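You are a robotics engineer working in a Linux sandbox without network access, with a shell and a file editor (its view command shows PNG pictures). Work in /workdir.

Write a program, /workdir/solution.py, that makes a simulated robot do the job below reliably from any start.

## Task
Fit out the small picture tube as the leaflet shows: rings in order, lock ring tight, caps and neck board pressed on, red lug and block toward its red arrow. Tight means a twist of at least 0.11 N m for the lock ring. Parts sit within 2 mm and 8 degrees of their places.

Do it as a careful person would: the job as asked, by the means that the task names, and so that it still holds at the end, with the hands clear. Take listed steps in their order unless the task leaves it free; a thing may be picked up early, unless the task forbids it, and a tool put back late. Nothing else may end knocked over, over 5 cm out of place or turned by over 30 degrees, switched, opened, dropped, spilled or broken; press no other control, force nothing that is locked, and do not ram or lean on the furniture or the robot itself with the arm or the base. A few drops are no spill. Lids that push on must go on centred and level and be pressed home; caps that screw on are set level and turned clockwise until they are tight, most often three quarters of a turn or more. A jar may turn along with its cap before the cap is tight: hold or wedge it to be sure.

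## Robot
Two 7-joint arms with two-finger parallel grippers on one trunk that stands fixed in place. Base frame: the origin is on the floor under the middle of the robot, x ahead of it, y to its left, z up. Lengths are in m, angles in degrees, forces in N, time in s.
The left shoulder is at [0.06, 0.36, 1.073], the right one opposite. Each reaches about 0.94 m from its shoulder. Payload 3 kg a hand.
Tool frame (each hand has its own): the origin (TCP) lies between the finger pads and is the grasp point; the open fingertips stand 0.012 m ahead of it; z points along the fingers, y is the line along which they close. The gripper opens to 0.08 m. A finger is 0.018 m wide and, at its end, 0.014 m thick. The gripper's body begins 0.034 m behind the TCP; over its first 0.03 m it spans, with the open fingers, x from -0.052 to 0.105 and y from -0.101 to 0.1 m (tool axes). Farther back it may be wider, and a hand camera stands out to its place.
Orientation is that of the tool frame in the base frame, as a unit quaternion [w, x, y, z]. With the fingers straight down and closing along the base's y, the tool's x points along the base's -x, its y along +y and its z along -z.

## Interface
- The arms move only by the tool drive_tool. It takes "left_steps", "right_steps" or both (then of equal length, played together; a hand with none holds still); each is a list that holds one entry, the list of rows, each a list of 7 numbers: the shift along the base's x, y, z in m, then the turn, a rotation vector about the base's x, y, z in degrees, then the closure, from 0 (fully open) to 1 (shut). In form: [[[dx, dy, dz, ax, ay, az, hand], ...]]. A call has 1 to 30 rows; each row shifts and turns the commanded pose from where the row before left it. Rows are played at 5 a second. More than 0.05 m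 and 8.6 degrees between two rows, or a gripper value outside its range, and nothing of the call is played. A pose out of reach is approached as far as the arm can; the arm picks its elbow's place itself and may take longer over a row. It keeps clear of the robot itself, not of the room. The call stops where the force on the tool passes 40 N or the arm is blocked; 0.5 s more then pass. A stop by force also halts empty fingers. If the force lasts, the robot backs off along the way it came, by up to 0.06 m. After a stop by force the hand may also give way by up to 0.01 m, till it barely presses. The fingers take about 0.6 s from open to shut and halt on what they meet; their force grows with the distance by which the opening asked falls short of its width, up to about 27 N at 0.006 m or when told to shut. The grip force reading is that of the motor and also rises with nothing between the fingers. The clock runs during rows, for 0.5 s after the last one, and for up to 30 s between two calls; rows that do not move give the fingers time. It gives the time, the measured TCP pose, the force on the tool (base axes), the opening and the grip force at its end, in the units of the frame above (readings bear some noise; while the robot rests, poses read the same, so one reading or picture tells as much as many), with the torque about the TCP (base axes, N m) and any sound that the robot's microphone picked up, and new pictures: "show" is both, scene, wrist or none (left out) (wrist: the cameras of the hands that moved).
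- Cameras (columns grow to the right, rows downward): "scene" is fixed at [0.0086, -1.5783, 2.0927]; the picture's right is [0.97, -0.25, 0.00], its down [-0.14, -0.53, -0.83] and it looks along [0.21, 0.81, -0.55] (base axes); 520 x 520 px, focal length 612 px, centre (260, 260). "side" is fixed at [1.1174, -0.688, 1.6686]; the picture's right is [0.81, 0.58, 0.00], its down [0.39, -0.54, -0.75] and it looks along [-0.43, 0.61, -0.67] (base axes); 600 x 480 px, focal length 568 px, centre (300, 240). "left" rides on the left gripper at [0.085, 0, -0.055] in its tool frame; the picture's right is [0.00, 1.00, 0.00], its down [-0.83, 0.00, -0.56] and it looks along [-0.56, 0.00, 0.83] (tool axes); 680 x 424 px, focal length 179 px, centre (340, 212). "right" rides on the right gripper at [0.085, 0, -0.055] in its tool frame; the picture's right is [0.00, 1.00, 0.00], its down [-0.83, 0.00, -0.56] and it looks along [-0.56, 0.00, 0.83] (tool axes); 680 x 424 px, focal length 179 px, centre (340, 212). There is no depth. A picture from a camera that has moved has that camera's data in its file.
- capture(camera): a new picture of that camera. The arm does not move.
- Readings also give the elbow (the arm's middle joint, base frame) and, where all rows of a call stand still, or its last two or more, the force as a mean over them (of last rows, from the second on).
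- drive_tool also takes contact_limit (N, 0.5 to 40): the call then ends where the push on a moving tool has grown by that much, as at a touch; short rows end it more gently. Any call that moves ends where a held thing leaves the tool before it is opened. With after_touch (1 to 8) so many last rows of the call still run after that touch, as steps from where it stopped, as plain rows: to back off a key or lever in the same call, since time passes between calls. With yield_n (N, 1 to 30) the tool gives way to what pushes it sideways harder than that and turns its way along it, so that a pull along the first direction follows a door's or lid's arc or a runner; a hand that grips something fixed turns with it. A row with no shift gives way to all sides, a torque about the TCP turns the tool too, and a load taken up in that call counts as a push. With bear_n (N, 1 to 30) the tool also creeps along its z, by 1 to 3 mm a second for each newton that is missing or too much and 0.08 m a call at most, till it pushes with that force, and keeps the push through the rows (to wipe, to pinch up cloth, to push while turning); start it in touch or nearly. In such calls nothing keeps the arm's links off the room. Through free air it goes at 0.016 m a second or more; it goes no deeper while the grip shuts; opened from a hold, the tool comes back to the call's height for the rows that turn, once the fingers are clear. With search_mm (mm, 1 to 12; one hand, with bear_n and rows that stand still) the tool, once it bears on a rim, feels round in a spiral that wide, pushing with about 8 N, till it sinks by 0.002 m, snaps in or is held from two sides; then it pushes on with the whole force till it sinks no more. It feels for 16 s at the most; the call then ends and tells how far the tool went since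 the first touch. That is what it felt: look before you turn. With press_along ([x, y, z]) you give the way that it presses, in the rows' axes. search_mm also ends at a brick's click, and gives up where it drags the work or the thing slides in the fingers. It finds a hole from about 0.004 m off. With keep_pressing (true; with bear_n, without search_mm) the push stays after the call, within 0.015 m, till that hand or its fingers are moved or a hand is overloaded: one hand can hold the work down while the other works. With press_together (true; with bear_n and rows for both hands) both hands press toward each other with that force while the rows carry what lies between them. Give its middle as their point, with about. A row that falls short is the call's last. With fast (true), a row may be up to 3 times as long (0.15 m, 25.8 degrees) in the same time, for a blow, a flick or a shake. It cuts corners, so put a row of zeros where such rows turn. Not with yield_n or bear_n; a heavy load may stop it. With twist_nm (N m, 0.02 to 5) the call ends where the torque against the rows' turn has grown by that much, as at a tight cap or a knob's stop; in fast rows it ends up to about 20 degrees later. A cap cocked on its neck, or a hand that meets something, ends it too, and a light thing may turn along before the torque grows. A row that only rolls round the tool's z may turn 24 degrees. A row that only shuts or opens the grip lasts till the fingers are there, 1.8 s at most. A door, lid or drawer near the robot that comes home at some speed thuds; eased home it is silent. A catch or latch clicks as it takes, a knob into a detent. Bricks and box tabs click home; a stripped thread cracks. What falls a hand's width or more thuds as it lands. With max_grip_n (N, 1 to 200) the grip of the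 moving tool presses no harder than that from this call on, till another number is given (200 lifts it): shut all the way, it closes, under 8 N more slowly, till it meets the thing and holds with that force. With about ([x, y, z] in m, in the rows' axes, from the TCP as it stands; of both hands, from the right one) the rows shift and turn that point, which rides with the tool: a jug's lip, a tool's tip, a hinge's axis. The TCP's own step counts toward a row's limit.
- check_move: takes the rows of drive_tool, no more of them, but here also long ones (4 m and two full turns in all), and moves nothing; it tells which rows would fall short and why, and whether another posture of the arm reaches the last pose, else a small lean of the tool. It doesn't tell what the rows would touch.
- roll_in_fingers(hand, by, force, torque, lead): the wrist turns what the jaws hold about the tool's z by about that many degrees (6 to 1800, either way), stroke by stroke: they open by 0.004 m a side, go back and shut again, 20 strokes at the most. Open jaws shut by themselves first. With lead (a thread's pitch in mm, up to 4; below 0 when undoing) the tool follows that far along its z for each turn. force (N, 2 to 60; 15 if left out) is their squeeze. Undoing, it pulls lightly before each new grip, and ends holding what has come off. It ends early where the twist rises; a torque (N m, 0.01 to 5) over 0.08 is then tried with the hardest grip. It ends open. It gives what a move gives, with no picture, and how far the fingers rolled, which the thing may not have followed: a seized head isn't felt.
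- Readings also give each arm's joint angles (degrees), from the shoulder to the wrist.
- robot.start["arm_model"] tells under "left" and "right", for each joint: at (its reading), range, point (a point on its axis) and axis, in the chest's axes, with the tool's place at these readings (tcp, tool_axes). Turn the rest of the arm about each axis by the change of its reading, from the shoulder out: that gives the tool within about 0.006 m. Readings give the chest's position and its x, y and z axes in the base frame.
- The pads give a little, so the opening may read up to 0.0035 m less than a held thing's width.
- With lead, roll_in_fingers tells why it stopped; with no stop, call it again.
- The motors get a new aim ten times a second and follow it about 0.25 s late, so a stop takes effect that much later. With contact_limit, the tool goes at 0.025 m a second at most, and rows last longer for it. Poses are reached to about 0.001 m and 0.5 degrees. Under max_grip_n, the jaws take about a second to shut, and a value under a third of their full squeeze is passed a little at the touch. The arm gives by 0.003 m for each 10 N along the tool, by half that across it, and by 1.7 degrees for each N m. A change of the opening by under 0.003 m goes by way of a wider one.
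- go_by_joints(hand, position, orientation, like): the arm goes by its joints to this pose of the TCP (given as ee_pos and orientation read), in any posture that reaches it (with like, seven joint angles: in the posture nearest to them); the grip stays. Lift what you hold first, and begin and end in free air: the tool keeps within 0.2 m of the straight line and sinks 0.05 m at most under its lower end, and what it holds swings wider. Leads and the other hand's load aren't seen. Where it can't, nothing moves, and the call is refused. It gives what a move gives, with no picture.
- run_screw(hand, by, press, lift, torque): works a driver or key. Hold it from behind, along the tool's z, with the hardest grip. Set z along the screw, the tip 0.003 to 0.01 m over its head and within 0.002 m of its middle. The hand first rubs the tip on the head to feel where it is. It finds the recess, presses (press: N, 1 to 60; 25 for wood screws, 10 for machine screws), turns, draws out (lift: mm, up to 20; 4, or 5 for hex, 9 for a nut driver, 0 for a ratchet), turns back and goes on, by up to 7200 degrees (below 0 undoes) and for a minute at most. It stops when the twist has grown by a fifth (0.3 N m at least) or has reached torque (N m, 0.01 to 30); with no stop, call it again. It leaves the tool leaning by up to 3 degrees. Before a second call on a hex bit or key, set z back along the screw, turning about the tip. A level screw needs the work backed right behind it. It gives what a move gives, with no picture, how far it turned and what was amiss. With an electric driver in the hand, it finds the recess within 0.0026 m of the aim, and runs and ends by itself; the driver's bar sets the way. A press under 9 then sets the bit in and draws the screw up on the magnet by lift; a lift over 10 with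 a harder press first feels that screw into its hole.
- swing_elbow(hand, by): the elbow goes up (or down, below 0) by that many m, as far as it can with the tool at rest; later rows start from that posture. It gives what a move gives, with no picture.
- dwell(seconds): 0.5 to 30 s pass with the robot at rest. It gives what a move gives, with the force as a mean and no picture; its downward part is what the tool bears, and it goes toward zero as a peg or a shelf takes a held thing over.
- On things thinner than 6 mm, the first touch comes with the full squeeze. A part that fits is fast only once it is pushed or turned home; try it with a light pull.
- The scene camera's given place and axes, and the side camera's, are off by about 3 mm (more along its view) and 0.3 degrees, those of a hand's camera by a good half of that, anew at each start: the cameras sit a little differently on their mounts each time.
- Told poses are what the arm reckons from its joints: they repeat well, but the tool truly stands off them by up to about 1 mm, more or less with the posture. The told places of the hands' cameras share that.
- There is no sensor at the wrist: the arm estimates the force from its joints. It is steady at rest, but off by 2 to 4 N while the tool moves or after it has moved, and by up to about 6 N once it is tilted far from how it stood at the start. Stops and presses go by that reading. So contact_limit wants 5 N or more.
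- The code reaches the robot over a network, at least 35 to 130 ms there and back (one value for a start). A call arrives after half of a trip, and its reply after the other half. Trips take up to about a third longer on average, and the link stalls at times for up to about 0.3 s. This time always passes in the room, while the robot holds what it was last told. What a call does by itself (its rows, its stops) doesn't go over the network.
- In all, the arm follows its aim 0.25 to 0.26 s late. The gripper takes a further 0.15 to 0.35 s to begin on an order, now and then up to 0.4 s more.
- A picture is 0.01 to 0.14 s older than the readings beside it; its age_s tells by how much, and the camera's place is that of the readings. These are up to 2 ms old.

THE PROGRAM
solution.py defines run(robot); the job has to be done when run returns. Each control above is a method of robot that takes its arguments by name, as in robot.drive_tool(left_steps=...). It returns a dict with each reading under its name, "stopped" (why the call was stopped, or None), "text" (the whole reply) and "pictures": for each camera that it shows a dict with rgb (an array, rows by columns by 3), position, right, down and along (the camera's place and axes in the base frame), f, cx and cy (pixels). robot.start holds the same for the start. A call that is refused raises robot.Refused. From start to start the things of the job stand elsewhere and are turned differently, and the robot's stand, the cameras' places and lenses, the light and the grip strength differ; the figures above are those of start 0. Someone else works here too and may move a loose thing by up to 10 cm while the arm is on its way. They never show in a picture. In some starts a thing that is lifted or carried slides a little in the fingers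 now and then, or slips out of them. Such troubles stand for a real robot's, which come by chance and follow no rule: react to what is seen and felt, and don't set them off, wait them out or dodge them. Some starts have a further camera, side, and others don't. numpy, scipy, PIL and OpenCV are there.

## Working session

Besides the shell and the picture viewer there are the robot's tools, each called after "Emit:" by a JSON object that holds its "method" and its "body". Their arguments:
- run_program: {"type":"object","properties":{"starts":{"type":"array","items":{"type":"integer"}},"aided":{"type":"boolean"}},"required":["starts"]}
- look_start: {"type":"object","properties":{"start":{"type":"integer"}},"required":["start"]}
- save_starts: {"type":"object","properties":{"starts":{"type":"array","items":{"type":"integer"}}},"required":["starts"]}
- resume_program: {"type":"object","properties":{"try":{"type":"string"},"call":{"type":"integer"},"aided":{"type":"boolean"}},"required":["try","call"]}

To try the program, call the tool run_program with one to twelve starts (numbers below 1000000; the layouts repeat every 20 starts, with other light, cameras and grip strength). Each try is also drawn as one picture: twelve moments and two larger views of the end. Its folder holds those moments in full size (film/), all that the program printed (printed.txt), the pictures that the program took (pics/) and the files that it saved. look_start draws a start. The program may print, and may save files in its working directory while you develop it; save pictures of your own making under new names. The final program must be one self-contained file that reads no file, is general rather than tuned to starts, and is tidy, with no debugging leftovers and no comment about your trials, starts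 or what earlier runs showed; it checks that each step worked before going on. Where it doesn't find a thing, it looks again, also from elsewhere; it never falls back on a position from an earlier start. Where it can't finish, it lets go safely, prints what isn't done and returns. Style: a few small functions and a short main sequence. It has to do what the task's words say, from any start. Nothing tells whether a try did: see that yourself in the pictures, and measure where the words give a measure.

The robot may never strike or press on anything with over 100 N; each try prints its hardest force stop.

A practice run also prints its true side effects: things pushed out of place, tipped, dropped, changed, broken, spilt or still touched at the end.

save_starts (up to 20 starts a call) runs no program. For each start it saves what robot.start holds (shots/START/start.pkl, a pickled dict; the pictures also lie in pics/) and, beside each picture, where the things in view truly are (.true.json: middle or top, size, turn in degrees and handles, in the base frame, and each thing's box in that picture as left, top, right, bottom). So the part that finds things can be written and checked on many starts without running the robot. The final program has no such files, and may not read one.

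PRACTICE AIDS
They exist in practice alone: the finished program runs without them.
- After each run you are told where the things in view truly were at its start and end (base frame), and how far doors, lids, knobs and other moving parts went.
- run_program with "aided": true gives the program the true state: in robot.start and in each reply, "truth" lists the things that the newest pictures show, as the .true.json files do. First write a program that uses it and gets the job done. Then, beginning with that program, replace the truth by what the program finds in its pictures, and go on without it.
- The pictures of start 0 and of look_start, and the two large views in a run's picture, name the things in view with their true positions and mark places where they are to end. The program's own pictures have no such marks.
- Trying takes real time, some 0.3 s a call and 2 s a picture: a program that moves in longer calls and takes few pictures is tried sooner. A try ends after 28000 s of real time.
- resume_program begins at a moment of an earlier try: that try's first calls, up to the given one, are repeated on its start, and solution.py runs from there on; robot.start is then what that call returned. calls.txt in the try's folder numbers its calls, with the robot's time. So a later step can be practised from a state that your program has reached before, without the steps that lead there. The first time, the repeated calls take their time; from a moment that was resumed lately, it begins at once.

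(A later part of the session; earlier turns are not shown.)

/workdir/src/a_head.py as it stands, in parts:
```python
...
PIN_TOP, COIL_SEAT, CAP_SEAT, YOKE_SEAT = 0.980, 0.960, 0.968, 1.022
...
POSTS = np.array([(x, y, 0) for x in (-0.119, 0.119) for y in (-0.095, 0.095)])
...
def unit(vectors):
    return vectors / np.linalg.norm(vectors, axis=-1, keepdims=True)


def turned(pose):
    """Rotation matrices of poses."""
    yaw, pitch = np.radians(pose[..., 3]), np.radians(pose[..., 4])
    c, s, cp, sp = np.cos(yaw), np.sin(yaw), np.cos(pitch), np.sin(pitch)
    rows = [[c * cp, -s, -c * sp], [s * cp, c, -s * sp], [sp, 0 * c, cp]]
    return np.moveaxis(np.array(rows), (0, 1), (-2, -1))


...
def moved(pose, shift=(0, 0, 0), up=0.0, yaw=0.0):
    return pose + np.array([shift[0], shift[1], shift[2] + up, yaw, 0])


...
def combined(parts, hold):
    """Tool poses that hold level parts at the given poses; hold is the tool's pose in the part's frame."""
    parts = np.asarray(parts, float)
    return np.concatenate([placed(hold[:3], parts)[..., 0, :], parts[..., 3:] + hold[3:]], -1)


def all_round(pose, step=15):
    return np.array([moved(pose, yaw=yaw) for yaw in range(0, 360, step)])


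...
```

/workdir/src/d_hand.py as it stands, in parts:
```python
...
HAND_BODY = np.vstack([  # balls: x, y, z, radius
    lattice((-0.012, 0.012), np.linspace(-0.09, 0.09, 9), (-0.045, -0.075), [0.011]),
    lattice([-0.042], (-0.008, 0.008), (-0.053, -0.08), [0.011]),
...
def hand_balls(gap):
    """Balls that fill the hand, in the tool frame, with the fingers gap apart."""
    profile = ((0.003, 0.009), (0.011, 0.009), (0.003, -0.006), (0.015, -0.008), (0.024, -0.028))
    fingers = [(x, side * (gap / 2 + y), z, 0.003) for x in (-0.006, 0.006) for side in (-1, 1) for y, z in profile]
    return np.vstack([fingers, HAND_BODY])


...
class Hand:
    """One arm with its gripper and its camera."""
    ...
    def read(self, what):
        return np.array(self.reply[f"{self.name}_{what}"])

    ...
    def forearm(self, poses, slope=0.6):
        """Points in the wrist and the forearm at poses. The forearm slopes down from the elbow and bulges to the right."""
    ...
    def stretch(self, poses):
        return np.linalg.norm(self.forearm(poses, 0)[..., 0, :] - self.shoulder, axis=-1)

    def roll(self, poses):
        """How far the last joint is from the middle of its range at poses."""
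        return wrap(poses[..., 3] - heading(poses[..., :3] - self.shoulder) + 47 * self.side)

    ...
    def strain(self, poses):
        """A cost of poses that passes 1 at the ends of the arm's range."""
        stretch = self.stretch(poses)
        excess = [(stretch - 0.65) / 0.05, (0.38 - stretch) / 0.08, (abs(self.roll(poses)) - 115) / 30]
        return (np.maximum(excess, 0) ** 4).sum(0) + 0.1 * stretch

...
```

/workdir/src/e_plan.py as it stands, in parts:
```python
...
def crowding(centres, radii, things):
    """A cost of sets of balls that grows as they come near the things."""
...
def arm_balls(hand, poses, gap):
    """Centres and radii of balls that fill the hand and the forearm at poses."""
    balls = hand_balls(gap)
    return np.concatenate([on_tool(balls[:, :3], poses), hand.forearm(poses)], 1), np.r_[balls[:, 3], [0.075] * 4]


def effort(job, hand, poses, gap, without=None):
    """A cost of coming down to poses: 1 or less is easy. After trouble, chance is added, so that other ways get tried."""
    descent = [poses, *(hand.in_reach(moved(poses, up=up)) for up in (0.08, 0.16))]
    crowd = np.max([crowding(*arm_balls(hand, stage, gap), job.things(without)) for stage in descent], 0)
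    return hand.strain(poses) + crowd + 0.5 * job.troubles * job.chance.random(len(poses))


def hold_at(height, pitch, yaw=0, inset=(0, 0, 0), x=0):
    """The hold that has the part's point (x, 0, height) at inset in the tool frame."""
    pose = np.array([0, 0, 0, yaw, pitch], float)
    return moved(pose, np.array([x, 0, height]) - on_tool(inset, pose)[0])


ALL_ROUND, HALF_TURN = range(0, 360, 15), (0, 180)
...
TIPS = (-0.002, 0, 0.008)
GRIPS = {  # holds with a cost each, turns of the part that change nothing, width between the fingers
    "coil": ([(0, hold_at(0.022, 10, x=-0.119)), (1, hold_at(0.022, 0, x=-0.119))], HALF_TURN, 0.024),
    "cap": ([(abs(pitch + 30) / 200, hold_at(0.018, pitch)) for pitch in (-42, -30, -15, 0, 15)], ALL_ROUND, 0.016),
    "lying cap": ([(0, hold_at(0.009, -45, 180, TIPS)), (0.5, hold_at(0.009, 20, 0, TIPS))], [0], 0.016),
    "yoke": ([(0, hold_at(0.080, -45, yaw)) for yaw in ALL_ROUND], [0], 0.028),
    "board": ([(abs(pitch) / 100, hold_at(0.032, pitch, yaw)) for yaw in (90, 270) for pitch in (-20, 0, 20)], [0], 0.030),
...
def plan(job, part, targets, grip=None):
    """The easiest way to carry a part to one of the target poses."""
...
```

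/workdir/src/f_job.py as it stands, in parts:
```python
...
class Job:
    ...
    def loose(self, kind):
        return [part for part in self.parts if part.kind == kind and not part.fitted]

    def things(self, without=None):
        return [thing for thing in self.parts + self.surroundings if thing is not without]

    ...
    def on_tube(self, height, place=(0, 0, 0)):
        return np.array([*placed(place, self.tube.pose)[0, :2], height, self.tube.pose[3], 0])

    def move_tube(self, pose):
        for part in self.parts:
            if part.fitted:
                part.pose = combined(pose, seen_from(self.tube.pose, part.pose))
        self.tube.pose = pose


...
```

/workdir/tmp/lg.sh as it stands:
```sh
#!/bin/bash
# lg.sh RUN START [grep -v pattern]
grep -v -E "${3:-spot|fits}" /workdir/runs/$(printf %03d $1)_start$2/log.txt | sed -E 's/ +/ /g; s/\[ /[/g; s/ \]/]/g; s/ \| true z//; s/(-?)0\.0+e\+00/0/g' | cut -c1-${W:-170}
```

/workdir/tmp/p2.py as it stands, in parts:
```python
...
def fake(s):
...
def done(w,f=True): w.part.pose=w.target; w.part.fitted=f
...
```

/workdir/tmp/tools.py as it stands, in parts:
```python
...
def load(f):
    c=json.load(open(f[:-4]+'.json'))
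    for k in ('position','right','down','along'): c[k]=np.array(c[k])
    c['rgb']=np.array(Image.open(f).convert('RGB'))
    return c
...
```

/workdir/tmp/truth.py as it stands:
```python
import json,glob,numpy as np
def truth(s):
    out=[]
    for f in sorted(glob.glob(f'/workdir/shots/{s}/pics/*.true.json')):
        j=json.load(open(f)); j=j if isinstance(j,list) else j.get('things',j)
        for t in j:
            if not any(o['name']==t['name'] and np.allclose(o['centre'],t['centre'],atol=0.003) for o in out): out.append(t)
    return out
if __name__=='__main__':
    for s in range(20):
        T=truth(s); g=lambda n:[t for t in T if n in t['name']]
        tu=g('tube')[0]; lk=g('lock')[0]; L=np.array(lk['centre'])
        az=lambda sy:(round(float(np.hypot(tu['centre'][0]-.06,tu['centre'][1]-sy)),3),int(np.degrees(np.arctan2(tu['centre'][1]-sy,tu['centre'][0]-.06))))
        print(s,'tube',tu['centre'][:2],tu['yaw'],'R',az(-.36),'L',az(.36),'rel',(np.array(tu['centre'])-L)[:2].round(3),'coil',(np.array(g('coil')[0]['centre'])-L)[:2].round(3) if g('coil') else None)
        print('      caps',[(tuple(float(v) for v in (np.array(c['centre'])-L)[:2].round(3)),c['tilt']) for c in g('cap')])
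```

View /workdir/tmp/o.png

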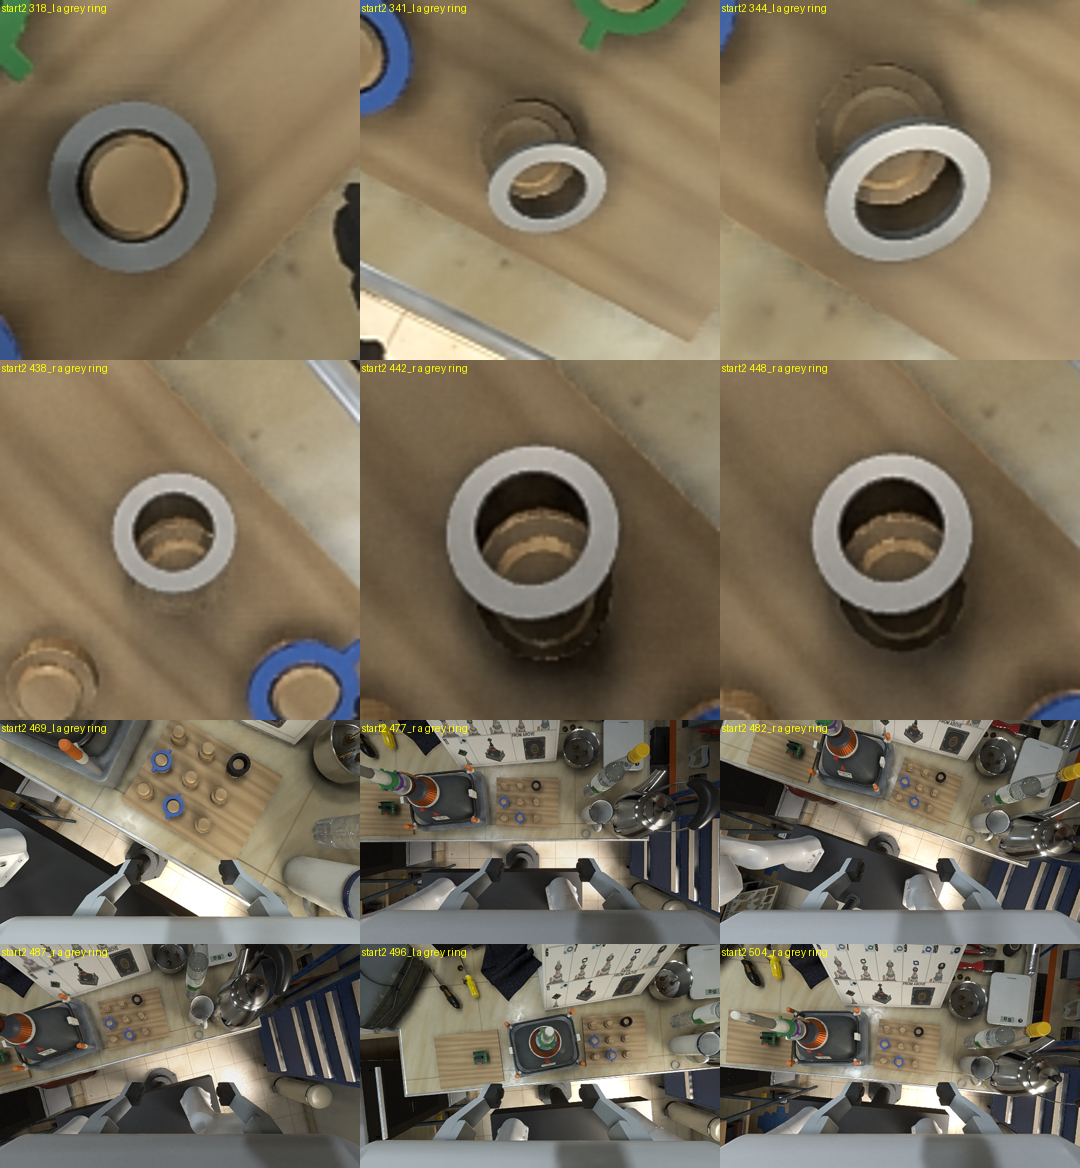

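```bash
cd /workdir; grep -B6 -A2 "left the tool" runs/007_start2/printed.txt | cut -c1-200 | head -30; for r in runs/01[6-9]*; do echo $r $(grep -c "took" $r/log.txt 2>/dev/null) $(tail -1 $r/calls.txt); done; cat > tmp/v1.py <<'E'
exec(open('/workdir/tmp/off.py').read())
J=pickle.load(open('runs/019_start1/joints.pkl','rb'))
for j in J:
    if 163<=j[0]<=168: print(j)
E
python3 tmp/v1.py;  W=190 tmp/lg.sh 19 1 "fits|spot" | awk -F'[][ ]' '$2>=140 && $2<=175'
```

```text
    push-on cap [0.385, -0.113, 0.908] 41.0 0 [0.9, 0.917]
    push-on cap [0.454, 0.006, 0.978] -168.0 0 [0.969, 0.986]
    push-on cap [0.549, -0.372, 0.908] 142.0 0 [0.9, 0.917]
    push-on cap [0.415, -0.349, 0.908] -163.0 0 [0.9, 0.917]
    push-on cap [0.385, -0.113, 0.908] 41.0 0 [0.9, 0.917]
yoke t 107.2 p [0.5145, 0.5046, 0.988] [-199.8  -45.1   -0. ] F [2.4, 0.9, 0.7] T [-0.02, 0.08, 0.1] gap 0.027 []
  STOP stopped in row 7 (left hand): the held thing left the tool; the commanded pose is now the measured one
  STOP stopped in row 2 (left hand): the force on the tool changed by as much as was asked; the commanded pose now li
down t 119.4 p [0.5381, 0.1346, 1.1775] [-196.8  -45.     0.4] F [2.4, 0.8, -1.4] T [0.03, -0.11, -0.01] gap 0.0 []
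runs/016_start0 0 54 103.2 s capture
runs/016_start1 0 56 113.2 s capture
runs/016_start11 0 56 106.9 s capture
runs/016_start15 0 53 95.4 s capture
runs/016_start16 0 52 91.7 s capture
runs/016_start3 0 57 119.7 s capture
runs/016_start7 0 56 118.4 s capture
runs/016_start9 0 64 130.2 s capture
runs/017_start0 8 171 353.0 s drive_tool
runs/017_start11 6 174 352.7 s drive_tool
runs/017_start15 9 206 394.0 s drive_tool
runs/017_start2 8 173 324.7 s drive_tool
runs/017_start3 7 147 260.4 s drive_tool
runs/017_start9 0 48 123.6 s drive_tool
runs/018_start1 0 7 11.9 s capture
runs/018_start11 0 7 11.9 s capture
runs/018_start2 0 7 10.8 s capture
runs/018_start9 0 7 11.6 s capture
runs/019_start1 7 814 1139.0 s drive_tool
runs/019_start2 13 728 1008.4 s drive_tool
(163, 'left', array([   0.6074,   -0.1586,    0.9179, -200.3868,  -41.7479]), array([ 48.4,  36.9,  -8.5,  98.7, -61.4,  11.6, -99.7]), array([0.2391, 0.1778, 1.277 ]))
(164, 'left', array([   0.607 ,   -0.159 ,    0.9428, -200.3093,  -41.8416]), array([  46.7,   34.1,   -6. ,   99.7,  -58.8,   13.6, -103.5]), array([0.235 , 0.1881, 1.2887]))
(165, 'left', array([   0.6075,   -0.1578,    1.2164, -200.2994,  -41.7363]), array([  35.7,   16.5,   11.4,   89.4,  -32.1,   39.8, -136.1]), array([0.1861, 0.249 , 1.3531]))
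(166, 'left', array([   0.8733,    0.3181,    1.2168, -177.2789,  -41.8354]), array([   3.1,   27.4,    0.3,   75.1,   -6.8,   35.9, -170. ]), array([0.2779, 0.348 , 1.3161]))
(167, 'left', array([   0.8731,    0.3191,    1.0818, -177.7436,  -41.8346]), array([   4.3,   31.9,   -1.9,   87.9,   -7.5,   18.8, -168.4]), array([0.2962, 0.3451, 1.298 ]))
(168, 'left', array([   0.8728,    0.3184,    1.2181, -177.7448,  -41.7275]), array([   2.5,   27.2,    1. ,   75.1,   -6.8,   36.3, -170.5]), array([0.278 , 0.349 , 1.3159]))
[141 230] took [-0.0001 0.0003 -0.0006 -0.0192 0.1879] 0.0148
[151 246] way cap left 4.1 [0.6096 -0.1629 0.918 160.3125 -42.] [0.8936 0.3191 0.986 182.4688 -42.]
[159 261] fine cap [0.6075 -0.1589 0.9 0. 0.] 0.70 err [0.5 0.1] yaw -58.0 0.908 tilt 0
[163 266] took [-0.0001 0.0003 -0.0001 -0.3868 0.2521] 0.0148
[167 275] >> l stopped in row 5 (left hand): the force on the tool passed its limit at 40 N (the readings are from after the stop) [0.8731 0.3191 1.0818 -177.7436 -41.8346] [0.5 -0.3 -1.2]
[167 275] TROUBLE a cap the hand met something
[167 275] ===== a cap
```

```bash
cd /workdir; python3 -c "
from PIL import Image
a=Image.open('runs/019_start1/film/05_275s.png'); print(a.size)
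b=Image.open('runs/019_start1/film/04_197s.png')
M=Image.new('RGB',(a.width*2,a.height)); M.paste(a,(0,0)); M.paste(b,(a.width,0)); M.save('tmp/o.png')
"; grep "tube tube" runs/019_start1/log.txt | head -3; python3 -c "
import pickle
s=pickle.load(open('shots/1/start.pkl','rb')); print(s['arm_model']['left'])"
```

```text
(640, 400)
[13 19] tube tube [0.7788 0.219  0.9    2.2188 0.    ] 0.44 err [0.8 0. ] yaw -0.8 | true z 1.031 tilt 0
[59 101] tube tube [0.7788 0.2191 0.9    2.4688 0.    ] 0.47 err [0.8 0.1] yaw -0.5 | true z 1.031 tilt 0
[186 305] tube tube [0.7778 0.2195 0.9    2.2812 0.    ] 0.47 err [0.8 0.5] yaw 0.3 | true z 1.031 tilt 0
{'at': [6.47, -11.91, 6.78, 105.91, 1.39, 85.92, 13.0], 'range': [[-164.0, 164.0], [-99.0, 99.0], [-164.0, 164.0], [6.0, 174.0], [-164.0, 164.0], [-33.0, 179.0], [-209.0, 119.0]], 'point': [[0.06, 0.36, 0.0], [0.06, 0.36, 0.0], [-0.0048, 0.3674, 0.3092], [0.0738, 0.3486, 0.3261], [0.4522, 0.2592, 0.3811], [0.4522, 0.2592, 0.3811], [0.538, 0.2394, 0.2741]], 'axis': [[0.0, 0.0, -1.0], [0.1127, 0.9936, 0.0], [0.2051, -0.0233, -0.9785], [0.2267, 0.9737, 0.0243], [-0.9719, 0.2245, 0.0711], [0.2251, 0.9743, 0.0002], [-0.0001, -0.0002, 1.0]], 'slides': [False, False, False, False, False, False, False], 'tcp': [0.538, 0.2394, 0.1741], 'tool_axes': [[-1.0, 0.0001, -0.0001], [0.0001, 1.0, 0.0002], [0.0001, 0.0002, -1.0]]}
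```

View /workdir/tmp/o.png

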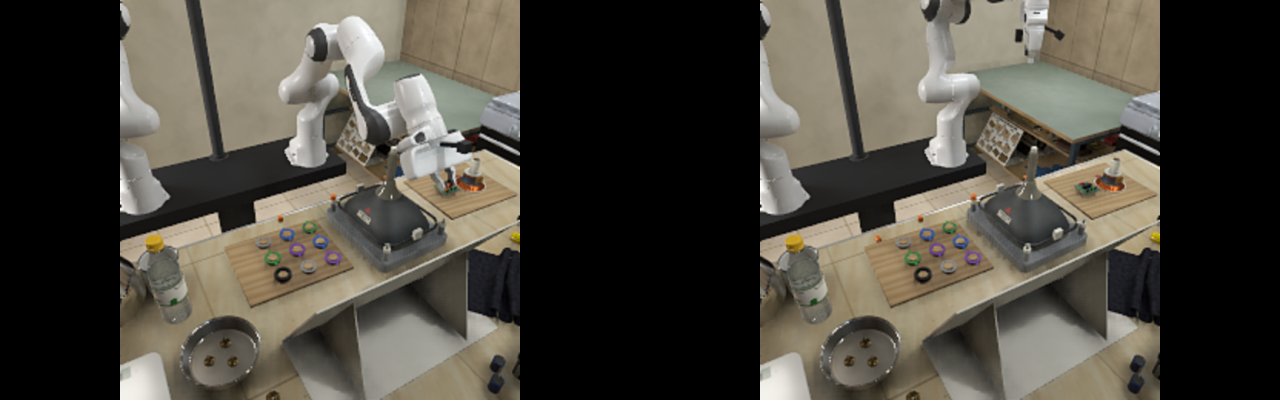

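```bash
cd /workdir; cat tmp/p2.py; cat > tmp/k1.py <<'E'
exec(open('/workdir/tmp/off.py').read())
def fk(model,q,chest=np.array([0,0,1.073])):
    P=np.array(model['point'],float); A=np.array(model['axis'],float); T=np.array(model['tcp'],float)
    for i in range(7):
        R=Rotation.from_rotvec(A[i]*(q[i]-model['at'][i]),degrees=True); o=P[i].copy()
        P[i+1:]=R.apply(P[i+1:]-o)+o if i<6 else P[i+1:]; A[i+1:]=R.apply(A[i+1:]) if i<6 else A[i+1:]; T=R.apply(T-o)+o
    return P+chest,A,T+chest
if __name__=='__main__':
  for s in (1,2):
    S=pickle.load(open(f'shots/{s}/start.pkl','rb'))
    J=pickle.load(open(f'runs/019_start{s}/joints.pkl','rb'))
    E=[]
    for c,name,pose,q,el in J:
        if pose[2]>1.15: continue
        h=Hand.__new__(Hand); h.side=1 if name=='left' else -1; h.shoulder=np.array([0.06,0.36*h.side,1.073])
        P,A,T=fk(S['arm_model'][name],q)
        F=h.forearm(pose[None])[0]
        fw=unit(P[4]-P[3])
        E.append([c,np.linalg.norm(T-pose[:3]),*(F[0]-P[4]),*(F[1]-(P[4]-0.075*A[5])),*(F[3]-(P[4]-0.2*fw)),q[5],q[0],q[2]])
    E=np.array(E); print(s,len(E)); print('mean',E.mean(0)); print('sd',E.std(0)); print('max',abs(E).max(0))
    for e in E[np.argsort(-np.linalg.norm(E[:,5:8],axis=1))[:40:5]]: print(e)
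E
python3 tmp/k1.py
```

```text
exec(open('/workdir/tmp/off.py').read())
from truth import truth
N=SimpleNamespace
def P(k,x,y,z,yaw=0): return thing(k,(x,y,z,yaw,0))
def fake(s):
    st=pickle.load(open(f'shots/{s}/start.pkl','rb')); T=truth(s); g=lambda n:[t for t in T if n in t['name']]
    job=Job(N(start=st))
    tu=g('tube')[0]; job.tube=P('tube',*tu['centre'][:2],0.9,tu['yaw'])
    co=g('coil')[0]; a=np.radians(co['yaw']); u=np.array([np.cos(a),np.sin(a)]); c=np.array(co['centre'][:2])
    coil=P('coil',*c,0.908,co['yaw']); yk=g('yoke'); yoke=P('yoke',*(c-0.042*u),0.908,yk[0]['yaw'] if yk else co['yaw']); board=P('board',*(c+0.06*u),0.908,co['yaw'])
    rings=[P('grey',*t['centre'][:2],0.918) for t in g('magnet')+g('spacer')+g('lock')]; L=rings[-1].pose
    caps=[P('cap',*t['centre'][:2],t['centre'][2]-0.008) for t in g('cap')]
    job.parts=[job.tube,coil,yoke,board]+rings+caps
    job.surroundings=[P('table',0,0,0.895),P('leaflet',L[0]+0.1,0,0.9),P('clutter',0,min(L[1]-0.19,min(c.pose[1] for c in caps)-0.035),0.9)]+[thing('peg',r.pose) for r in rings]
    return job
def sh(w): return '%s%.1f p%d'%(w.hand.name[0].upper(),w.cost,w.hold[4])
def done(w,f=True): w.part.pose=w.target; w.part.fitted=f
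if __name__=='__main__':
  for s in eval(sys.argv[1]):
    job=fake(s); t0=time.time()
    w=plan(job,job.loose('coil')[0],all_round(job.on_tube(COIL_SEAT),180)); out=['coil '+sh(w)]; done(w)
    while job.loose('cap'):
        w=next_cap(job); out.append(sh(w)+('peg' if w.target[2]==PEG_TOP else '')); done(w,w.target[2]!=PEG_TOP)
    w=plan(job,job.loose('yoke')[0],job.on_tube(YOKE_SEAT)[None]); out.append('yoke '+sh(w)); done(w)
    ws=[plan(job,r,all_round(job.on_tube(1.103))) for r in job.loose('grey')]
    out.append('rings '+''.join(w.hand.name[0] for w in ws)+' %.1f'%max(w.cost for w in ws))
    t1=time.time(); w=plan_tightening(job); t1=time.time()-t1
    p=combined(w.target,w.hold)
    out.append('tight %s body %d sweep %d stop %d p%d swing %d'%(sh(w),(p[3]+180*(p[4]>0))%360,w.sweep,(w.stop[3]+180)%360,w.stop[4],w.swing))
    w=plan(job,job.loose('board')[0],job.on_tube(NECK_TOP)[None]); out.append('board '+sh(w))
    print(s,job.tube.pose[[0,1,3]].round(2),' | '.join(out),'%.0fs %.1f'%(time.time()-t0,t1),flush=True)
1 171
mean [214.4327   0.0007  -0.0058   0.0053  -0.0033  -0.0101   0.0001  -0.0048   0.0027   0.0147   0.0124  41.2994  30.2117  -8.4257]
sd [169.4908   0.0003   0.011    0.0096   0.0066   0.0131   0.0139   0.0089   0.0152   0.0195   0.0297  23.5105  21.214   19.7151]
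max [767.       0.0015   0.031    0.0253   0.0187   0.0399   0.0312   0.0351   0.0313   0.0562   0.1086 100.2     70.      54.4   ]
[86.      0.0011 -0.031   0.0205 -0.0148 -0.0399 -0.0059 -0.0351 -0.0311  0.0111 -0.0258  6.8    27.2     8.7   ]
[80.      0.001  -0.0282  0.0209 -0.0111 -0.0373 -0.0019 -0.0287 -0.0311  0.0124 -0.0265  9.     24.     12.7   ]
[105.       0.001   -0.0253   0.0168  -0.0046  -0.034   -0.0008  -0.0221  -0.0265   0.0363   0.0372  25.8     29.6     28.1   ]
[162.       0.0005  -0.0222  -0.0014  -0.0187  -0.0248  -0.0256  -0.0131  -0.0042   0.0231  -0.0246  11.6     48.4     -8.6   ]
[155.       0.0006  -0.0234  -0.0085  -0.0133  -0.0198  -0.0312  -0.0054  -0.0201   0.0126  -0.0373  18.2     39.2      3.3   ]
[176.       0.0006  -0.0212  -0.0041  -0.016   -0.0225  -0.0259  -0.0105  -0.0051   0.0177  -0.0222  13.5     46.4     -5.8   ]
[107.       0.0006  -0.0212   0.0143  -0.003   -0.0294  -0.0009  -0.0188  -0.0184   0.0348   0.0504  28.1     32.      28.1   ]
[113.       0.0004  -0.0208   0.0145  -0.0027  -0.0287  -0.0001  -0.0176  -0.0178   0.0348   0.0525  28.6     32.2     28.5   ]
2 224
mean [223.2589   0.0006  -0.0065  -0.0007  -0.0046  -0.0058  -0.0066  -0.0033  -0.0049   0.0068  -0.0106  54.6152  40.2411  -6.8129]
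sd [126.5526   0.0003   0.0103   0.0079   0.0073   0.011    0.0153   0.0073   0.0192   0.0182   0.0317  26.4783  28.7503  23.8864]
max [657.       0.0015   0.0485   0.0184   0.0244   0.0547   0.0475   0.0241   0.0478   0.0452   0.0662 102.      84.5     49.2   ]
[70.      0.0005 -0.0485  0.0001 -0.0231 -0.0547 -0.0436 -0.0137 -0.0478  0.0369 -0.0648 13.2    42.4     9.2   ]
[67.      0.0007 -0.0391 -0.0035 -0.0182 -0.0413 -0.039  -0.0092 -0.0382  0.0307 -0.061  14.9    40.9    11.8   ]
[352.       0.0004  -0.0267  -0.0166  -0.0241  -0.0139  -0.0471  -0.0158  -0.0434  -0.0278  -0.0487  43.      77.9    -45.5   ]
[385.       0.0006  -0.0208  -0.0149  -0.0193  -0.0098  -0.0389  -0.0122  -0.0255  -0.0049  -0.0522  35.      55.     -25.5   ]
[122.       0.0009  -0.0276   0.0003  -0.0155  -0.0322  -0.0246  -0.0046  -0.0237   0.0123  -0.0336  18.4     51.3     12.1   ]
[328.       0.0002  -0.0193  -0.0102  -0.0185  -0.0086  -0.0319  -0.0166  -0.0266  -0.0094  -0.0401  49.6     70.4    -35.8   ]
[195.       0.0004  -0.0112  -0.0171  -0.0165   0.0088  -0.0231  -0.0235  -0.0224  -0.019   -0.0391  65.      41.9    -45.1   ]
[197.       0.0007  -0.012   -0.0161  -0.0158   0.0078  -0.0227  -0.0234  -0.0275  -0.01    -0.0428  60.3     41.5    -45.7   ]
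```

```bash
cd /workdir; sed -i 's/lattice((-0.012, 0.012), np.linspace(-0.09, 0.09, 9), (-0.045, -0.075), \[0.011\])/lattice((-0.012, 0.012), np.linspace(-0.09, 0.09, 9), (-0.045, -0.07, -0.095), [0.011])/' src/d_hand.py; cat > tmp/p3.py <<'E'
import sys; a=sys.argv[1:]; sys.argv=['x']; __name__='m'
exec(open('/workdir/tmp/p2.py').read())
for s in eval(a[0]):
    job=fake(s)
    w=plan(job,job.loose('coil')[0],all_round(job.on_tube(COIL_SEAT),180)); done(w)
    print(s,job.tube.pose)
    for post in POSTS:
        T=all_round(job.on_tube(CAP_SEAT,post)); out=[]
        for hand in job.hands:
          for c,hold in GRIPS['cap'][0]:
            ps=combined(T,hold); e=effort(job,hand,ps,0.028); k=e.argmin()
            if e[k]<20: out.append('%s p%d y%d %.1f(%.1f)'%(hand.name[0],hold[4],ps[k,3]%360,e[k],hand.strain(ps[k])))
        print('  ',T[0,:2].round(2),' '.join(out))
    for cap in job.loose('cap'):
        T=all_round(cap.pose); out=[]
        for hand in job.hands:
          for c,hold in GRIPS['cap'][0]:
            ps=combined(T,hold); e=effort(job,hand,ps,0.028,cap); k=e.argmin()
            if e[k]<20: out.append('%s p%d %.1f'%(hand.name[0],hold[4],e[k]))
        print('   cap',T[0,:2].round(2),' '.join(out))
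E
python3 tmp/p3.py "(0,1,16)"
```

```text
0 [0.768 0.097 0.9   9.    0.   ]
   [ 0.67 -0.02] l p-42 y234 0.2(0.1) l p-30 y234 0.2(0.1) l p-15 y234 0.2(0.1) l p0 y39 0.3(0.1) l p15 y39 0.2(0.1) r p-42 y144 0.4(0.1) r p-30 y144 0.4(0.1) r p-15 y54 0.3(0.1) r p0 y54 0.2(0.1) r p15 y54 0.2(0.1)
   [0.64 0.17] l p-42 y234 0.4(0.0) l p-30 y234 0.4(0.1) l p-15 y324 0.2(0.1) l p0 y324 0.2(0.1) l p15 y324 0.2(0.0) r p-42 y159 0.3(0.1) r p-30 y159 0.2(0.1) r p-15 y174 0.3(0.1) r p0 y324 1.8(1.7) r p15 y354 0.3(0.1)
   [0.9  0.02] r p-42 y189 7.8(4.6) r p-30 y204 14.8(13.2)
   [0.87 0.21] l p-42 y189 3.3(0.1) l p-30 y189 0.6(0.1) l p-15 y159 5.3(1.4) l p15 y309 2.4(1.5)
   cap [ 0.63 -0.43] r p-42 0.9 r p-30 2.1 r p-15 4.6 r p0 11.9 r p15 3.1
   cap [ 0.62 -0.09] l p-42 0.1 l p-30 0.1 l p-15 0.1 l p0 0.1 l p15 0.1 r p-42 0.0 r p-30 0.0 r p-15 0.0 r p0 0.1 r p15 0.0
   cap [ 0.6  -0.31] l p-42 0.1 l p-30 0.2 l p-15 3.7 l p15 3.7 r p-42 0.0 r p-30 0.0 r p-15 0.0 r p0 0.1 r p15 0.0
   cap [ 0.61 -0.39] l p-42 5.5 l p-30 14.9 r p-42 0.0 r p-30 0.1 r p-15 1.0 r p0 6.7 r p15 0.7
1 [0.778 0.219 0.9   3.    0.   ]
   [0.66 0.12] l p-42 y228 0.2(0.1) l p-30 y228 0.2(0.1) l p-15 y228 0.2(0.1) l p0 y48 0.2(0.1) l p15 y48 0.2(0.1) r p-42 y213 0.3(0.1) r p-30 y213 0.3(0.1) r p-15 y213 0.2(0.1) r p0 y48 0.7(0.6) r p15 y48 0.2(0.1)
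   [0.65 0.31] l p-42 y228 0.4(0.0) l p-30 y228 0.4(0.0) l p-15 y318 0.2(0.1) l p0 y318 0.2(0.1) l p15 y318 0.2(0.0) r p-42 y228 1.0(0.6) r p-30 y228 3.5(3.1)
   [0.9  0.13] l p-42 y213 10.0(1.7) l p-30 y213 7.8(5.5)
   [0.89 0.32] l p-42 y183 3.9(0.1) l p-30 y183 4.5(0.1) l p-15 y108 15.8(12.6) l p15 y288 11.7(8.5)
   cap [ 0.6  -0.02] l p-42 0.0 l p-30 0.1 l p-15 0.1 l p0 0.1 l p15 0.1 r p-42 0.0 r p-30 0.0 r p-15 0.1 r p0 0.1 r p15 0.0
   cap [ 0.75 -0.28] l p-42 12.9 r p-42 0.9 r p-30 2.2 r p-15 4.5 r p0 14.5 r p15 3.5
   cap [ 0.62 -0.16] l p-42 0.1 l p-30 0.1 l p-15 0.1 l p0 0.2 l p15 0.1 r p-42 0.0 r p-30 0.0 r p-15 0.0 r p0 0.3 r p15 0.0
   cap [ 0.83 -0.27] r p-42 0.3 r p-30 1.7 r p-15 5.5 r p0 11.6 r p15 3.3
16 [  0.766   0.13    0.9   -83.      0.   ]
   [0.66 0.24] l p-42 y52 0.4(0.1) l p-30 y52 0.4(0.1) l p-15 y322 0.2(0.1) l p0 y322 0.2(0.1) l p15 y322 0.2(0.0) r p-42 y217 0.5(0.1) r p-30 y217 0.6(0.1) r p-15 y217 2.9(2.4) r p15 y52 2.9(2.4)
   [0.85 0.26] l p-42 y97 2.9(2.4) l p-30 y202 0.6(0.1) l p-15 y187 0.5(0.1) l p0 y232 10.5(2.8) l p15 y322 0.4(0.1)
   [0.69 0.  ] l p-42 y232 0.2(0.1) l p-30 y232 0.2(0.1) l p-15 y232 0.2(0.1) l p0 y52 0.3(0.1) l p15 y37 0.2(0.1) r p-42 y157 0.4(0.1) r p-30 y202 0.5(0.1) r p-15 y202 0.3(0.1) r p0 y52 0.2(0.1) r p15 y52 0.2(0.1)
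   [0.87 0.02] l p-42 y187 10.4(0.5) l p-30 y187 8.9(3.0) r p-42 y232 7.2(6.8) r p-30 y187 6.9(5.7)
   cap [ 0.82 -0.38] r p-42 0.9 r p-30 2.3 r p-15 4.8 r p0 12.8 r p15 3.1
   cap [ 0.76 -0.36] r p-42 0.1 r p-30 1.2 r p-15 3.5 r p0 9.4 r p15 2.2
   cap [ 0.71 -0.37] r p-42 0.4 r p-30 1.5 r p-15 4.4 r p0 10.6 r p15 2.6
   cap [ 0.73 -0.33] r p-42 0.1 r p-30 0.1 r p-15 0.5 r p0 6.2 r p15 0.6
```

```bash
cd /workdir; cat > tmp/k2.py <<'E'
__name__='m'
exec(open('/workdir/tmp/k1.py').read())
E=[]
for s in (1,2):
    S=pickle.load(open(f'shots/{s}/start.pkl','rb'))
    for c,name,pose,q,el in pickle.load(open(f'runs/019_start{s}/joints.pkl','rb')):
        h=Hand.__new__(Hand); h.side=1 if name=='left' else -1; h.shoulder=np.array([0.06,0.36*h.side,1.073])
        P,A,T=fk(S['arm_model'][name],q)
        t=np.linalg.norm(P[4]-h.shoulder)
        if t>0.64: E.append([c,t,h.stretch(pose[None])[0]-t,q[3],q[5],pose[2],pose[4]])
E=np.array(E); print(len(E),E.mean(0),E.std(0)); print(E[np.argsort(-E[:,1])[:60:6]]); print(E[np.argsort(-abs(E[:,2]))[:30:5]])
E
python3 tmp/k2.py; cat > tmp/p4.py <<'E'
import sys; __name__='m'
exec(open('/workdir/tmp/p2.py').read())
for s,k,hn in ((0,2,1),(0,2,0),(1,2,0),(1,3,0),(16,3,0),(16,3,1)):
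    job=fake(s)
    w=plan(job,job.loose('coil')[0],all_round(job.on_tube(COIL_SEAT),180)); done(w)
    hand=job.hands[hn]; T=all_round(job.on_tube(CAP_SEAT,POSTS[k]),3)
    for p in (-48,-42,-36,-30):
        ps=combined(T,hold_at(0.018,p)); e=effort(job,hand,ps,0.028); i=e.argmin()
        C,R=arm_balls(hand,ps[i:i+1],0.028)
        per=[(j,crowding(C[:,j:j+1],R[j:j+1],job.things())[0]) for j in range(len(R))]
        print(s,k,hand.name,p,ps[i,3]%360,'%.1f'%e[i],'stretch %.3f'%hand.stretch(ps[i]),[(j-len(R),round(float(c),1)) for j,c in per if c>0.2])
print(len(R),hand_balls(0.028)[-8:])
E
python3 tmp/p4.py
```

```text
185 [353.9081   0.679   -0.0029  64.0995  73.3086   1.1341 -33.3487] [219.0016   0.0195   0.003   10.4436  27.3535   0.1089  11.0077]
[[521.       0.7152  -0.0043  39.1    100.2      0.9878 -42.5666]
 [302.       0.7098  -0.0081  45.5    129.8      1.2017 -35.6843]
 [502.       0.7086  -0.0067  46.6    104.5      1.1993 -42.7174]
 [482.       0.7078  -0.0067  47.4     98.6      1.1984 -42.7187]
 [213.       0.7064  -0.0017  48.6    114.8      1.1997 -17.9451]
 [116.       0.7059  -0.001   49.1    106.4      1.1996 -30.7246]
 [460.       0.7035   0.      50.9     77.9      1.1993 -18.2249]
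 [659.       0.696   -0.0015  56.2    100.1      1.2014 -17.9344]
 [107.       0.695   -0.004   56.8     28.1      1.0047 -42.0411]
 [677.       0.6921  -0.0002  58.5     54.3      1.1975 -35.9295]]
[[305.       0.6522  -0.0149  76.9     99.3      0.9944 -35.7879]
 [500.       0.6633  -0.0088  72.5     89.4      1.0139 -36.0658]
 [ 74.       0.6521  -0.0077  76.9     54.2      0.9177 -41.9353]
 [ 71.       0.6511  -0.0075  77.3     55.8      0.9452 -41.9353]
 [172.       0.6672  -0.0068  70.9     87.6      0.987  -42.1558]
 [170.       0.6695  -0.0066  69.9     89.       1.0041 -42.0553]]
0 2 right -48 195.0 10.0 stretch 0.712 [(-98, 0.2), (-78, 1.7), (-77, 0.5), (-76, 3.6), (-74, 0.3), (-6, 0.9)]
0 2 right -42 195.0 5.8 stretch 0.721 [(-98, 0.2), (-78, 0.9), (-76, 0.3)]
0 2 right -36 195.0 8.1 stretch 0.732 [(-98, 0.3)]
0 2 right -30 198.0 14.1 stretch 0.746 [(-98, 0.3), (-97, 0.2)]
0 2 left -48 204.0 35.8 stretch 0.728 [(-98, 0.2), (-78, 9.3), (-77, 1.9), (-76, 3.6), (-75, 0.4), (-74, 0.3), (-4, 13.8)]
0 2 left -42 219.0 40.7 stretch 0.763 [(-98, 0.2), (-78, 7.5)]
0 2 left -36 219.0 47.4 stretch 0.770 [(-98, 0.2), (-78, 3.8), (-4, 1.2)]
0 2 left -30 222.0 61.5 stretch 0.783 [(-78, 1.7), (-4, 2.8)]
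1 2 left -48 228.0 10.6 stretch 0.730 [(-78, 3.4), (-51, 0.2)]
1 2 left -42 210.0 9.8 stretch 0.702 [(-98, 0.2), (-97, 0.2), (-78, 7.5), (-77, 0.3), (-75, 0.2)]
1 2 left -36 207.0 6.8 stretch 0.708 [(-98, 0.2), (-97, 0.2), (-78, 3.8), (-77, 0.3), (-4, 0.2)]
1 2 left -30 207.0 7.0 stretch 0.719 [(-98, 0.2), (-97, 0.2), (-78, 1.7), (-4, 1.0)]
1 3 left -48 108.0 6.2 stretch 0.705 []
1 3 left -42 177.0 2.1 stretch 0.629 [(-93, 0.2), (-54, 0.9), (-52, 0.3)]
1 3 left -36 183.0 0.6 stretch 0.641 [(-93, 0.3)]
1 3 left -30 189.0 3.7 stretch 0.657 [(-93, 0.3), (-5, 0.5), (-3, 2.6)]
16 3 left -48 202.0 12.2 stretch 0.702 [(-98, 0.2), (-78, 9.3), (-77, 0.6), (-75, 0.3), (-51, 0.2)]
16 3 left -42 181.0 9.2 stretch 0.686 [(-98, 0.2), (-78, 1.2), (-76, 0.3), (-4, 6.8)]
16 3 left -36 196.0 7.5 stretch 0.712 [(-98, 0.3), (-97, 0.2), (-78, 3.8), (-77, 0.4), (-4, 0.2)]
16 3 left -30 196.0 8.0 stretch 0.724 [(-98, 0.3), (-97, 0.2), (-78, 1.7), (-4, 0.9)]
16 3 right -48 226.0 4.1 stretch 0.694 []
16 3 right -42 178.0 3.7 stretch 0.708 [(-98, 0.2), (-78, 0.3), (-24, 0.3), (-6, 0.5)]
16 3 right -36 181.0 4.2 stretch 0.717 [(-98, 0.3), (-78, 0.3)]
16 3 right -30 187.0 6.9 stretch 0.727 [(-98, 0.3), (-78, 0.6)]
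98 [[ 0.     0.    -0.26   0.05 ]
 [ 0.     0.    -0.23   0.05 ]
 [ 0.     0.    -0.2    0.05 ]
 [ 0.     0.    -0.17   0.05 ]
 [ 0.     0.    -0.14   0.05 ]
 [ 0.     0.    -0.11   0.05 ]
 [-0.045 -0.045 -0.135  0.03 ]
 [-0.045  0.045 -0.135  0.03 ]]
```

```bash
cd /workdir; python3 - <<'E'
import re
s=open('src/d_hand.py').read()
s=s.replace("excess = [(stretch - 0.65) / 0.05, (0.38 - stretch) / 0.08,","excess = [(stretch - 0.64) / 0.08, (stretch - 0.69) / 0.012, (0.38 - stretch) / 0.08,")
open('src/d_hand.py','w').write(s)
s=open('src/e_plan.py').read()
s=s.replace("for pitch in (-42, -30, -15, 0, 15)], ALL_ROUND","for pitch in (-44, -37, -30, -15, 0, 15)], ALL_ROUND")
open('src/e_plan.py','w').write(s)
E
cat > tmp/p3.py <<'E'
import sys; a=sys.argv[1:]; sys.argv=['x']; __name__='m'
exec(open('/workdir/tmp/p2.py').read())
for s in eval(a[0]):
  for pull in (0,0.035):
    job=fake(s)
    w=plan(job,job.loose('coil')[0],all_round(job.on_tube(COIL_SEAT),180)); done(w)
    if pull:
        if worst<1.5: continue
        job.move_tube(moved(job.tube.pose,-pull*turned(w.target)[:,0]))
    out=[]; worst=0
    for post in POSTS:
        T=all_round(job.on_tube(CAP_SEAT,post),6); o=[]
        for hand in job.hands:
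          for c,hold in GRIPS['cap'][0]:
            ps=combined(T,hold); e=effort(job,hand,ps,0.028); k=e.argmin()
            o.append((e[k],'%s p%d y%d %.1f(%.3f)'%(hand.name[0],hold[4],ps[k,3]%360,e[k],hand.stretch(ps[k]))))
        worst=max(worst,min(o)[0])
        if min(o)[0]>0.5: out.append(str(T[0,:2].round(2))+min(o)[1])
    print(s,pull,job.tube.pose[[0,1,3]].round(2),w.hand.name,'%.1f'%w.cost,'pull dir',(w.target[3]+180)%360,' '.join(out))
E
python3 tmp/p3.py "range(20)"
```

```text
0 0 [0.77 0.1  9.  ] left 1.3 pull dir 189.0 [0.9  0.02]r p-44 y195 30.4(0.717) [0.87 0.21]l p-30 y189 0.6(0.652)
0 0.035 [0.73 0.09 9.  ] left 1.3 pull dir 189.0 [0.87 0.02]r p-37 y195 1.2(0.697) [0.84 0.2 ]l p15 y297 0.6(0.680)
1 0 [0.78 0.22 3.  ] left 1.3 pull dir 183.0 [0.9  0.13]l p-37 y201 7.9(0.698) [0.89 0.32]l p-37 y183 0.7(0.639)
1 0.035 [0.74 0.22 3.  ] left 1.3 pull dir 183.0 [0.87 0.13]l p-30 y213 2.6(0.695) [0.86 0.32]l p-37 y183 0.7(0.604)
2 0 [  0.54   0.13 -85.  ] left 1.3 pull dir 95.0 
3 0 [  0.67   0.28 -92.  ] left 1.3 pull dir 88.0 
4 0 [  0.74   0.23 -96.  ] left 1.3 pull dir 84.0 [0.85 0.34]l p-37 y186 0.7(0.593)
5 0 [  0.73   0.23 -93.  ] left 1.3 pull dir 87.0 [0.83 0.35]l p-30 y189 0.6(0.595)
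6 0 [  0.68   0.23 -95.  ] left 1.3 pull dir 85.0 
7 0 [  0.69   0.25 174.  ] left 1.3 pull dir 174.0 [0.82 0.34]l p15 y264 3.5(0.683)
7 0.035 [  0.65   0.26 174.  ] left 1.3 pull dir 174.0 
8 0 [  0.6    0.19 -92.  ] left 1.3 pull dir 88.0 
9 0 [  0.77   0.22 -89.  ] left 1.3 pull dir 91.0 [0.87 0.34]l p-30 y193 0.6(0.631) [0.87 0.1 ]l p-30 y169 0.6(0.673)
10 0 [  0.55   0.22 -93.  ] left 1.3 pull dir 87.0 
11 0 [ 0.69  0.19 87.  ] left 1.3 pull dir 87.0 
12 0 [ 0.68  0.23 -8.  ] left 1.3 pull dir 172.0 [0.82 0.31]l p15 y262 1.2(0.685)
13 0 [  0.57   0.16 -87.  ] left 1.3 pull dir 93.0 
14 0 [  0.55   0.23 -95.  ] left 1.3 pull dir 85.0 
15 0 [  0.71   0.13 -90.  ] left 1.3 pull dir 90.0 [0.8  0.02]l p-44 y222 0.6(0.688)
16 0 [  0.77   0.13 -83.  ] left 1.3 pull dir 97.0 [0.87 0.02]r p-44 y223 4.3(0.698)
16 0.035 [  0.76   0.16 -83.  ] left 1.3 pull dir 97.0 [0.87 0.06]l p-30 y187 3.7(0.697)
17 0 [   0.68    0.24 -180.  ] left 1.3 pull dir 180.0 [0.8  0.34]l p-15 y54 0.8(0.694)
18 0 [  0.62   0.23 -86.  ] left 1.3 pull dir 94.0 
19 0 [  0.75   0.12 -96.  ] left 1.3 pull dir 84.0 [0.86 0.23]l p-30 y186 0.6(0.634) [ 0.83 -0.01]l p-30 y162 0.6(0.679)
```

```bash
cd /workdir; python3 - <<'E'
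s=open('src/e_plan.py').read()
s=s.replace("hold_at(0.018, pitch)) for pitch in (-44, -37","hold_at(0.012, pitch, inset=TIPS)) for pitch in (-44, -37")
open('src/e_plan.py','w').write(s)
E
cat > tmp/k2.py <<'E'
__name__='m'
exec(open('/workdir/tmp/k1.py').read())
E=[]
for s in (1,2):
    for c,name,pose,q,el in pickle.load(open(f'runs/019_start{s}/joints.pkl','rb')):
        h=Hand.__new__(Hand); h.side=1 if name=='left' else -1; h.shoulder=np.array([0.06,0.36*h.side,1.073])
        if pose[2]<1.15: E.append([h.side,h.roll(pose),q[6]-(-45 if h.side>0 else 45),pose[4],h.stretch(pose),q[4]])
E=np.array(E).round(2); 
for e in np.unique(E.round(-1)[:,:4]+np.c_[E[:,0],0*E[:,:3]],axis=0)[::2]: print(e,end='; ')
print(pickle.load(open('shots/1/start.pkl','rb'))['arm_model']['right']['range'])
E
python3 tmp/k2.py; python3 tmp/p3.py "(0,1,7,12,16)"
```

```text
[  -1. -120.   -0.  -40.]; [  -1. -110.   -0.  -40.]; [ -1. -40. -50. -20.]; [ -1. -20. -60. -40.]; [ -1. -10. -80. -20.]; [ -1.  10. -80. -40.]; [  -1.   60. -120.  -40.]; [  -1.   70. -120.  -40.]; [  -1.  110. -170.  -40.]; [  -1.  130. -210.  -40.]; [  -1.  130. -190.  -40.]; [   1. -130. -150.  -20.]; [   1. -130. -130.  -40.]; [   1. -130. -120.  -40.]; [   1. -120. -110.  -40.]; [   1. -120.  -90.  -30.]; [   1. -110. -100.  -20.]; [   1. -110.  -70.  -40.]; [   1. -110.  -60.  -30.]; [   1. -110.  -50.  -30.]; [   1. -100.  -90.  -20.]; [   1. -100.  -60.  -40.]; [  1. -90. -60. -40.]; [  1. -90. -40. -40.]; [  1. -80. -80. -20.]; [  1. -70. -80.  10.]; [  1. -70. -50. -40.]; [  1. -60. -20. -40.]; [  1. -60. -10. -40.]; [  1. -50. -30. -40.]; [  1. -40. -30. -20.]; [  1. -40. -10. -30.]; [  1. -30. -20. -20.]; [  1. -20. -40.  10.]; [ 1. 40. 30. 20.]; [ 1. 60. 60. 10.]; [ 1. 80. 70.  0.]; [  1. 110. 100. -20.]; [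  1. 120. 100. -20.]; [  1. 140. 110. -40.]; [[-164.0, 164.0], [-99.0, 99.0], [-164.0, 164.0], [6.0, 174.0], [-164.0, 164.0], [-33.0, 179.0], [-209.0, 119.0]]
0 0 [0.77 0.1  9.  ] left 1.3 pull dir 189.0 [0.9  0.02]r p-44 y195 19.3(0.713)
0 0.035 [0.73 0.09 9.  ] left 1.3 pull dir 189.0 [0.87 0.02]r p-37 y189 0.7(0.696)
1 0 [0.78 0.22 3.  ] left 1.3 pull dir 183.0 [0.9  0.13]l p-37 y201 5.7(0.696)
1 0.035 [0.74 0.22 3.  ] left 1.3 pull dir 183.0 [0.87 0.13]l p-30 y213 1.5(0.693)
7 0 [  0.69   0.25 174.  ] left 1.3 pull dir 174.0 [0.82 0.34]l p15 y264 3.2(0.684)
7 0.035 [  0.65   0.26 174.  ] left 1.3 pull dir 174.0 
12 0 [ 0.68  0.23 -8.  ] left 1.3 pull dir 172.0 [0.82 0.31]l p15 y262 1.0(0.685)
16 0 [  0.77   0.13 -83.  ] left 1.3 pull dir 97.0 [0.87 0.02]r p-44 y223 3.2(0.694)
16 0.035 [  0.76   0.16 -83.  ] left 1.3 pull dir 97.0 [0.87 0.06]l p-37 y175 2.4(0.671)
```

```bash
cd /workdir; grep -A12 "left the tool" runs/007_start2/printed.txt | cut -c1-160 | tail -11; grep -n -B2 -A12 '"yoke"' runs/007_start2/solution.py | tail -40 | cut -c1-160; head -c 600 runs/007_start2/printed.txt; cat runs/007_start2/calls.txt | tail -22 | tr '\n' ';'; sed -n '281,286p' runs/019_start2/calls.txt
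```

```text
down t 119.4 p [0.5381, 0.1346, 1.1775] [-196.8  -45.     0.4] F [2.4, 0.8, -1.4] T [0.03, -0.11, -0.01] gap 0.0 []
   z 1.1774 cmd 1.1765 [2.9, 0.1, 1.2] []
   z 1.1774 cmd 1.1755 [3.3, 0.8, 2.9] []
   z 1.1774 cmd 1.1745 [3.4, 0.5, 4.8] []
   z 1.1774 cmd 1.1735 [3.5, 0.9, 6.9] []
   z 1.1774 cmd 1.1725 [3.5, 0.7, 8.7] []
   z 1.1774 cmd 1.1715 [4.0, 0.9, 10.8] []
   z 1.1774 cmd 1.1705 [4.0, 1.2, 12.5] []
   z 1.1774 cmd 1.1695 [4.2, 1.5, 14.3] []
   z 1.1774 cmd 1.1685 [4.5, 1.4, 16.1] []
    small yoke [0.496, 0.48, 0.955] -114.0 0 [0.908, 1.003]
cap t 61.5 p [0.4031, -0.2451, 0.9169] [ 0.  -0.   0.1] F [0.4, 1.4, 0.5] T [-0.1, 0.07, -0.06] gap 0.0147 []
    push-on cap [0.453, 0.007, 0.996] -169.0 0 [0.987, 1.004]
    push-on cap [0.549, -0.372, 0.908] 142.0 0 [0.9, 0.917]
    push-on cap [0.415, -0.349, 0.908] -163.0 0 [0.9, 0.917]
    push-on cap [0.385, -0.113, 0.908] 41.0 0 [0.9, 0.917]
   z 1.0027 cmd 1.0027 [0.1, 0.0, 0.3] []
   z 1.0015 cmd 1.0017 [-0.5, -0.1, 0.1] []
   z 1.0007 cmd 1.0007 [-0.9, -0.2, 0.7] []
   z 0.9998 cmd 0.9997 [-0.9, 0.2, 0.7] []
   z 0.9986 cmd 0.9987 [-0.3, -0.2, 0.5] []
   z 0.9975 cmd 0.9977 [0.0, 0.120 135.1 s drive_tool;121 135.8 s drive_tool;122 137.2 s drive_tool;123 138.0 s drive_tool;124 139.3 s drive_tool;125 140.1 s drive_tool;126 141.5 s drive_tool;127 141.5 s capture;128 142.5 s drive_tool;129 143.3 s drive_tool;130 144.6 s drive_tool;131 145.4 s drive_tool;132 146.8 s drive_tool;133 147.6 s drive_tool;134 148.9 s drive_tool;135 149.7 s drive_tool;136 151.1 s drive_tool;137 151.1 s capture;138 151.9 s drive_tool;139 153.9 s drive_tool;140 155.2 s drive_tool;141 155.3 s capture;281 428.8 s drive_tool
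282 430.6 s drive_tool
283 432.5 s drive_tool
284 433.7 s drive_tool
285 434.9 s drive_tool
286 436.4 s drive_tool
```

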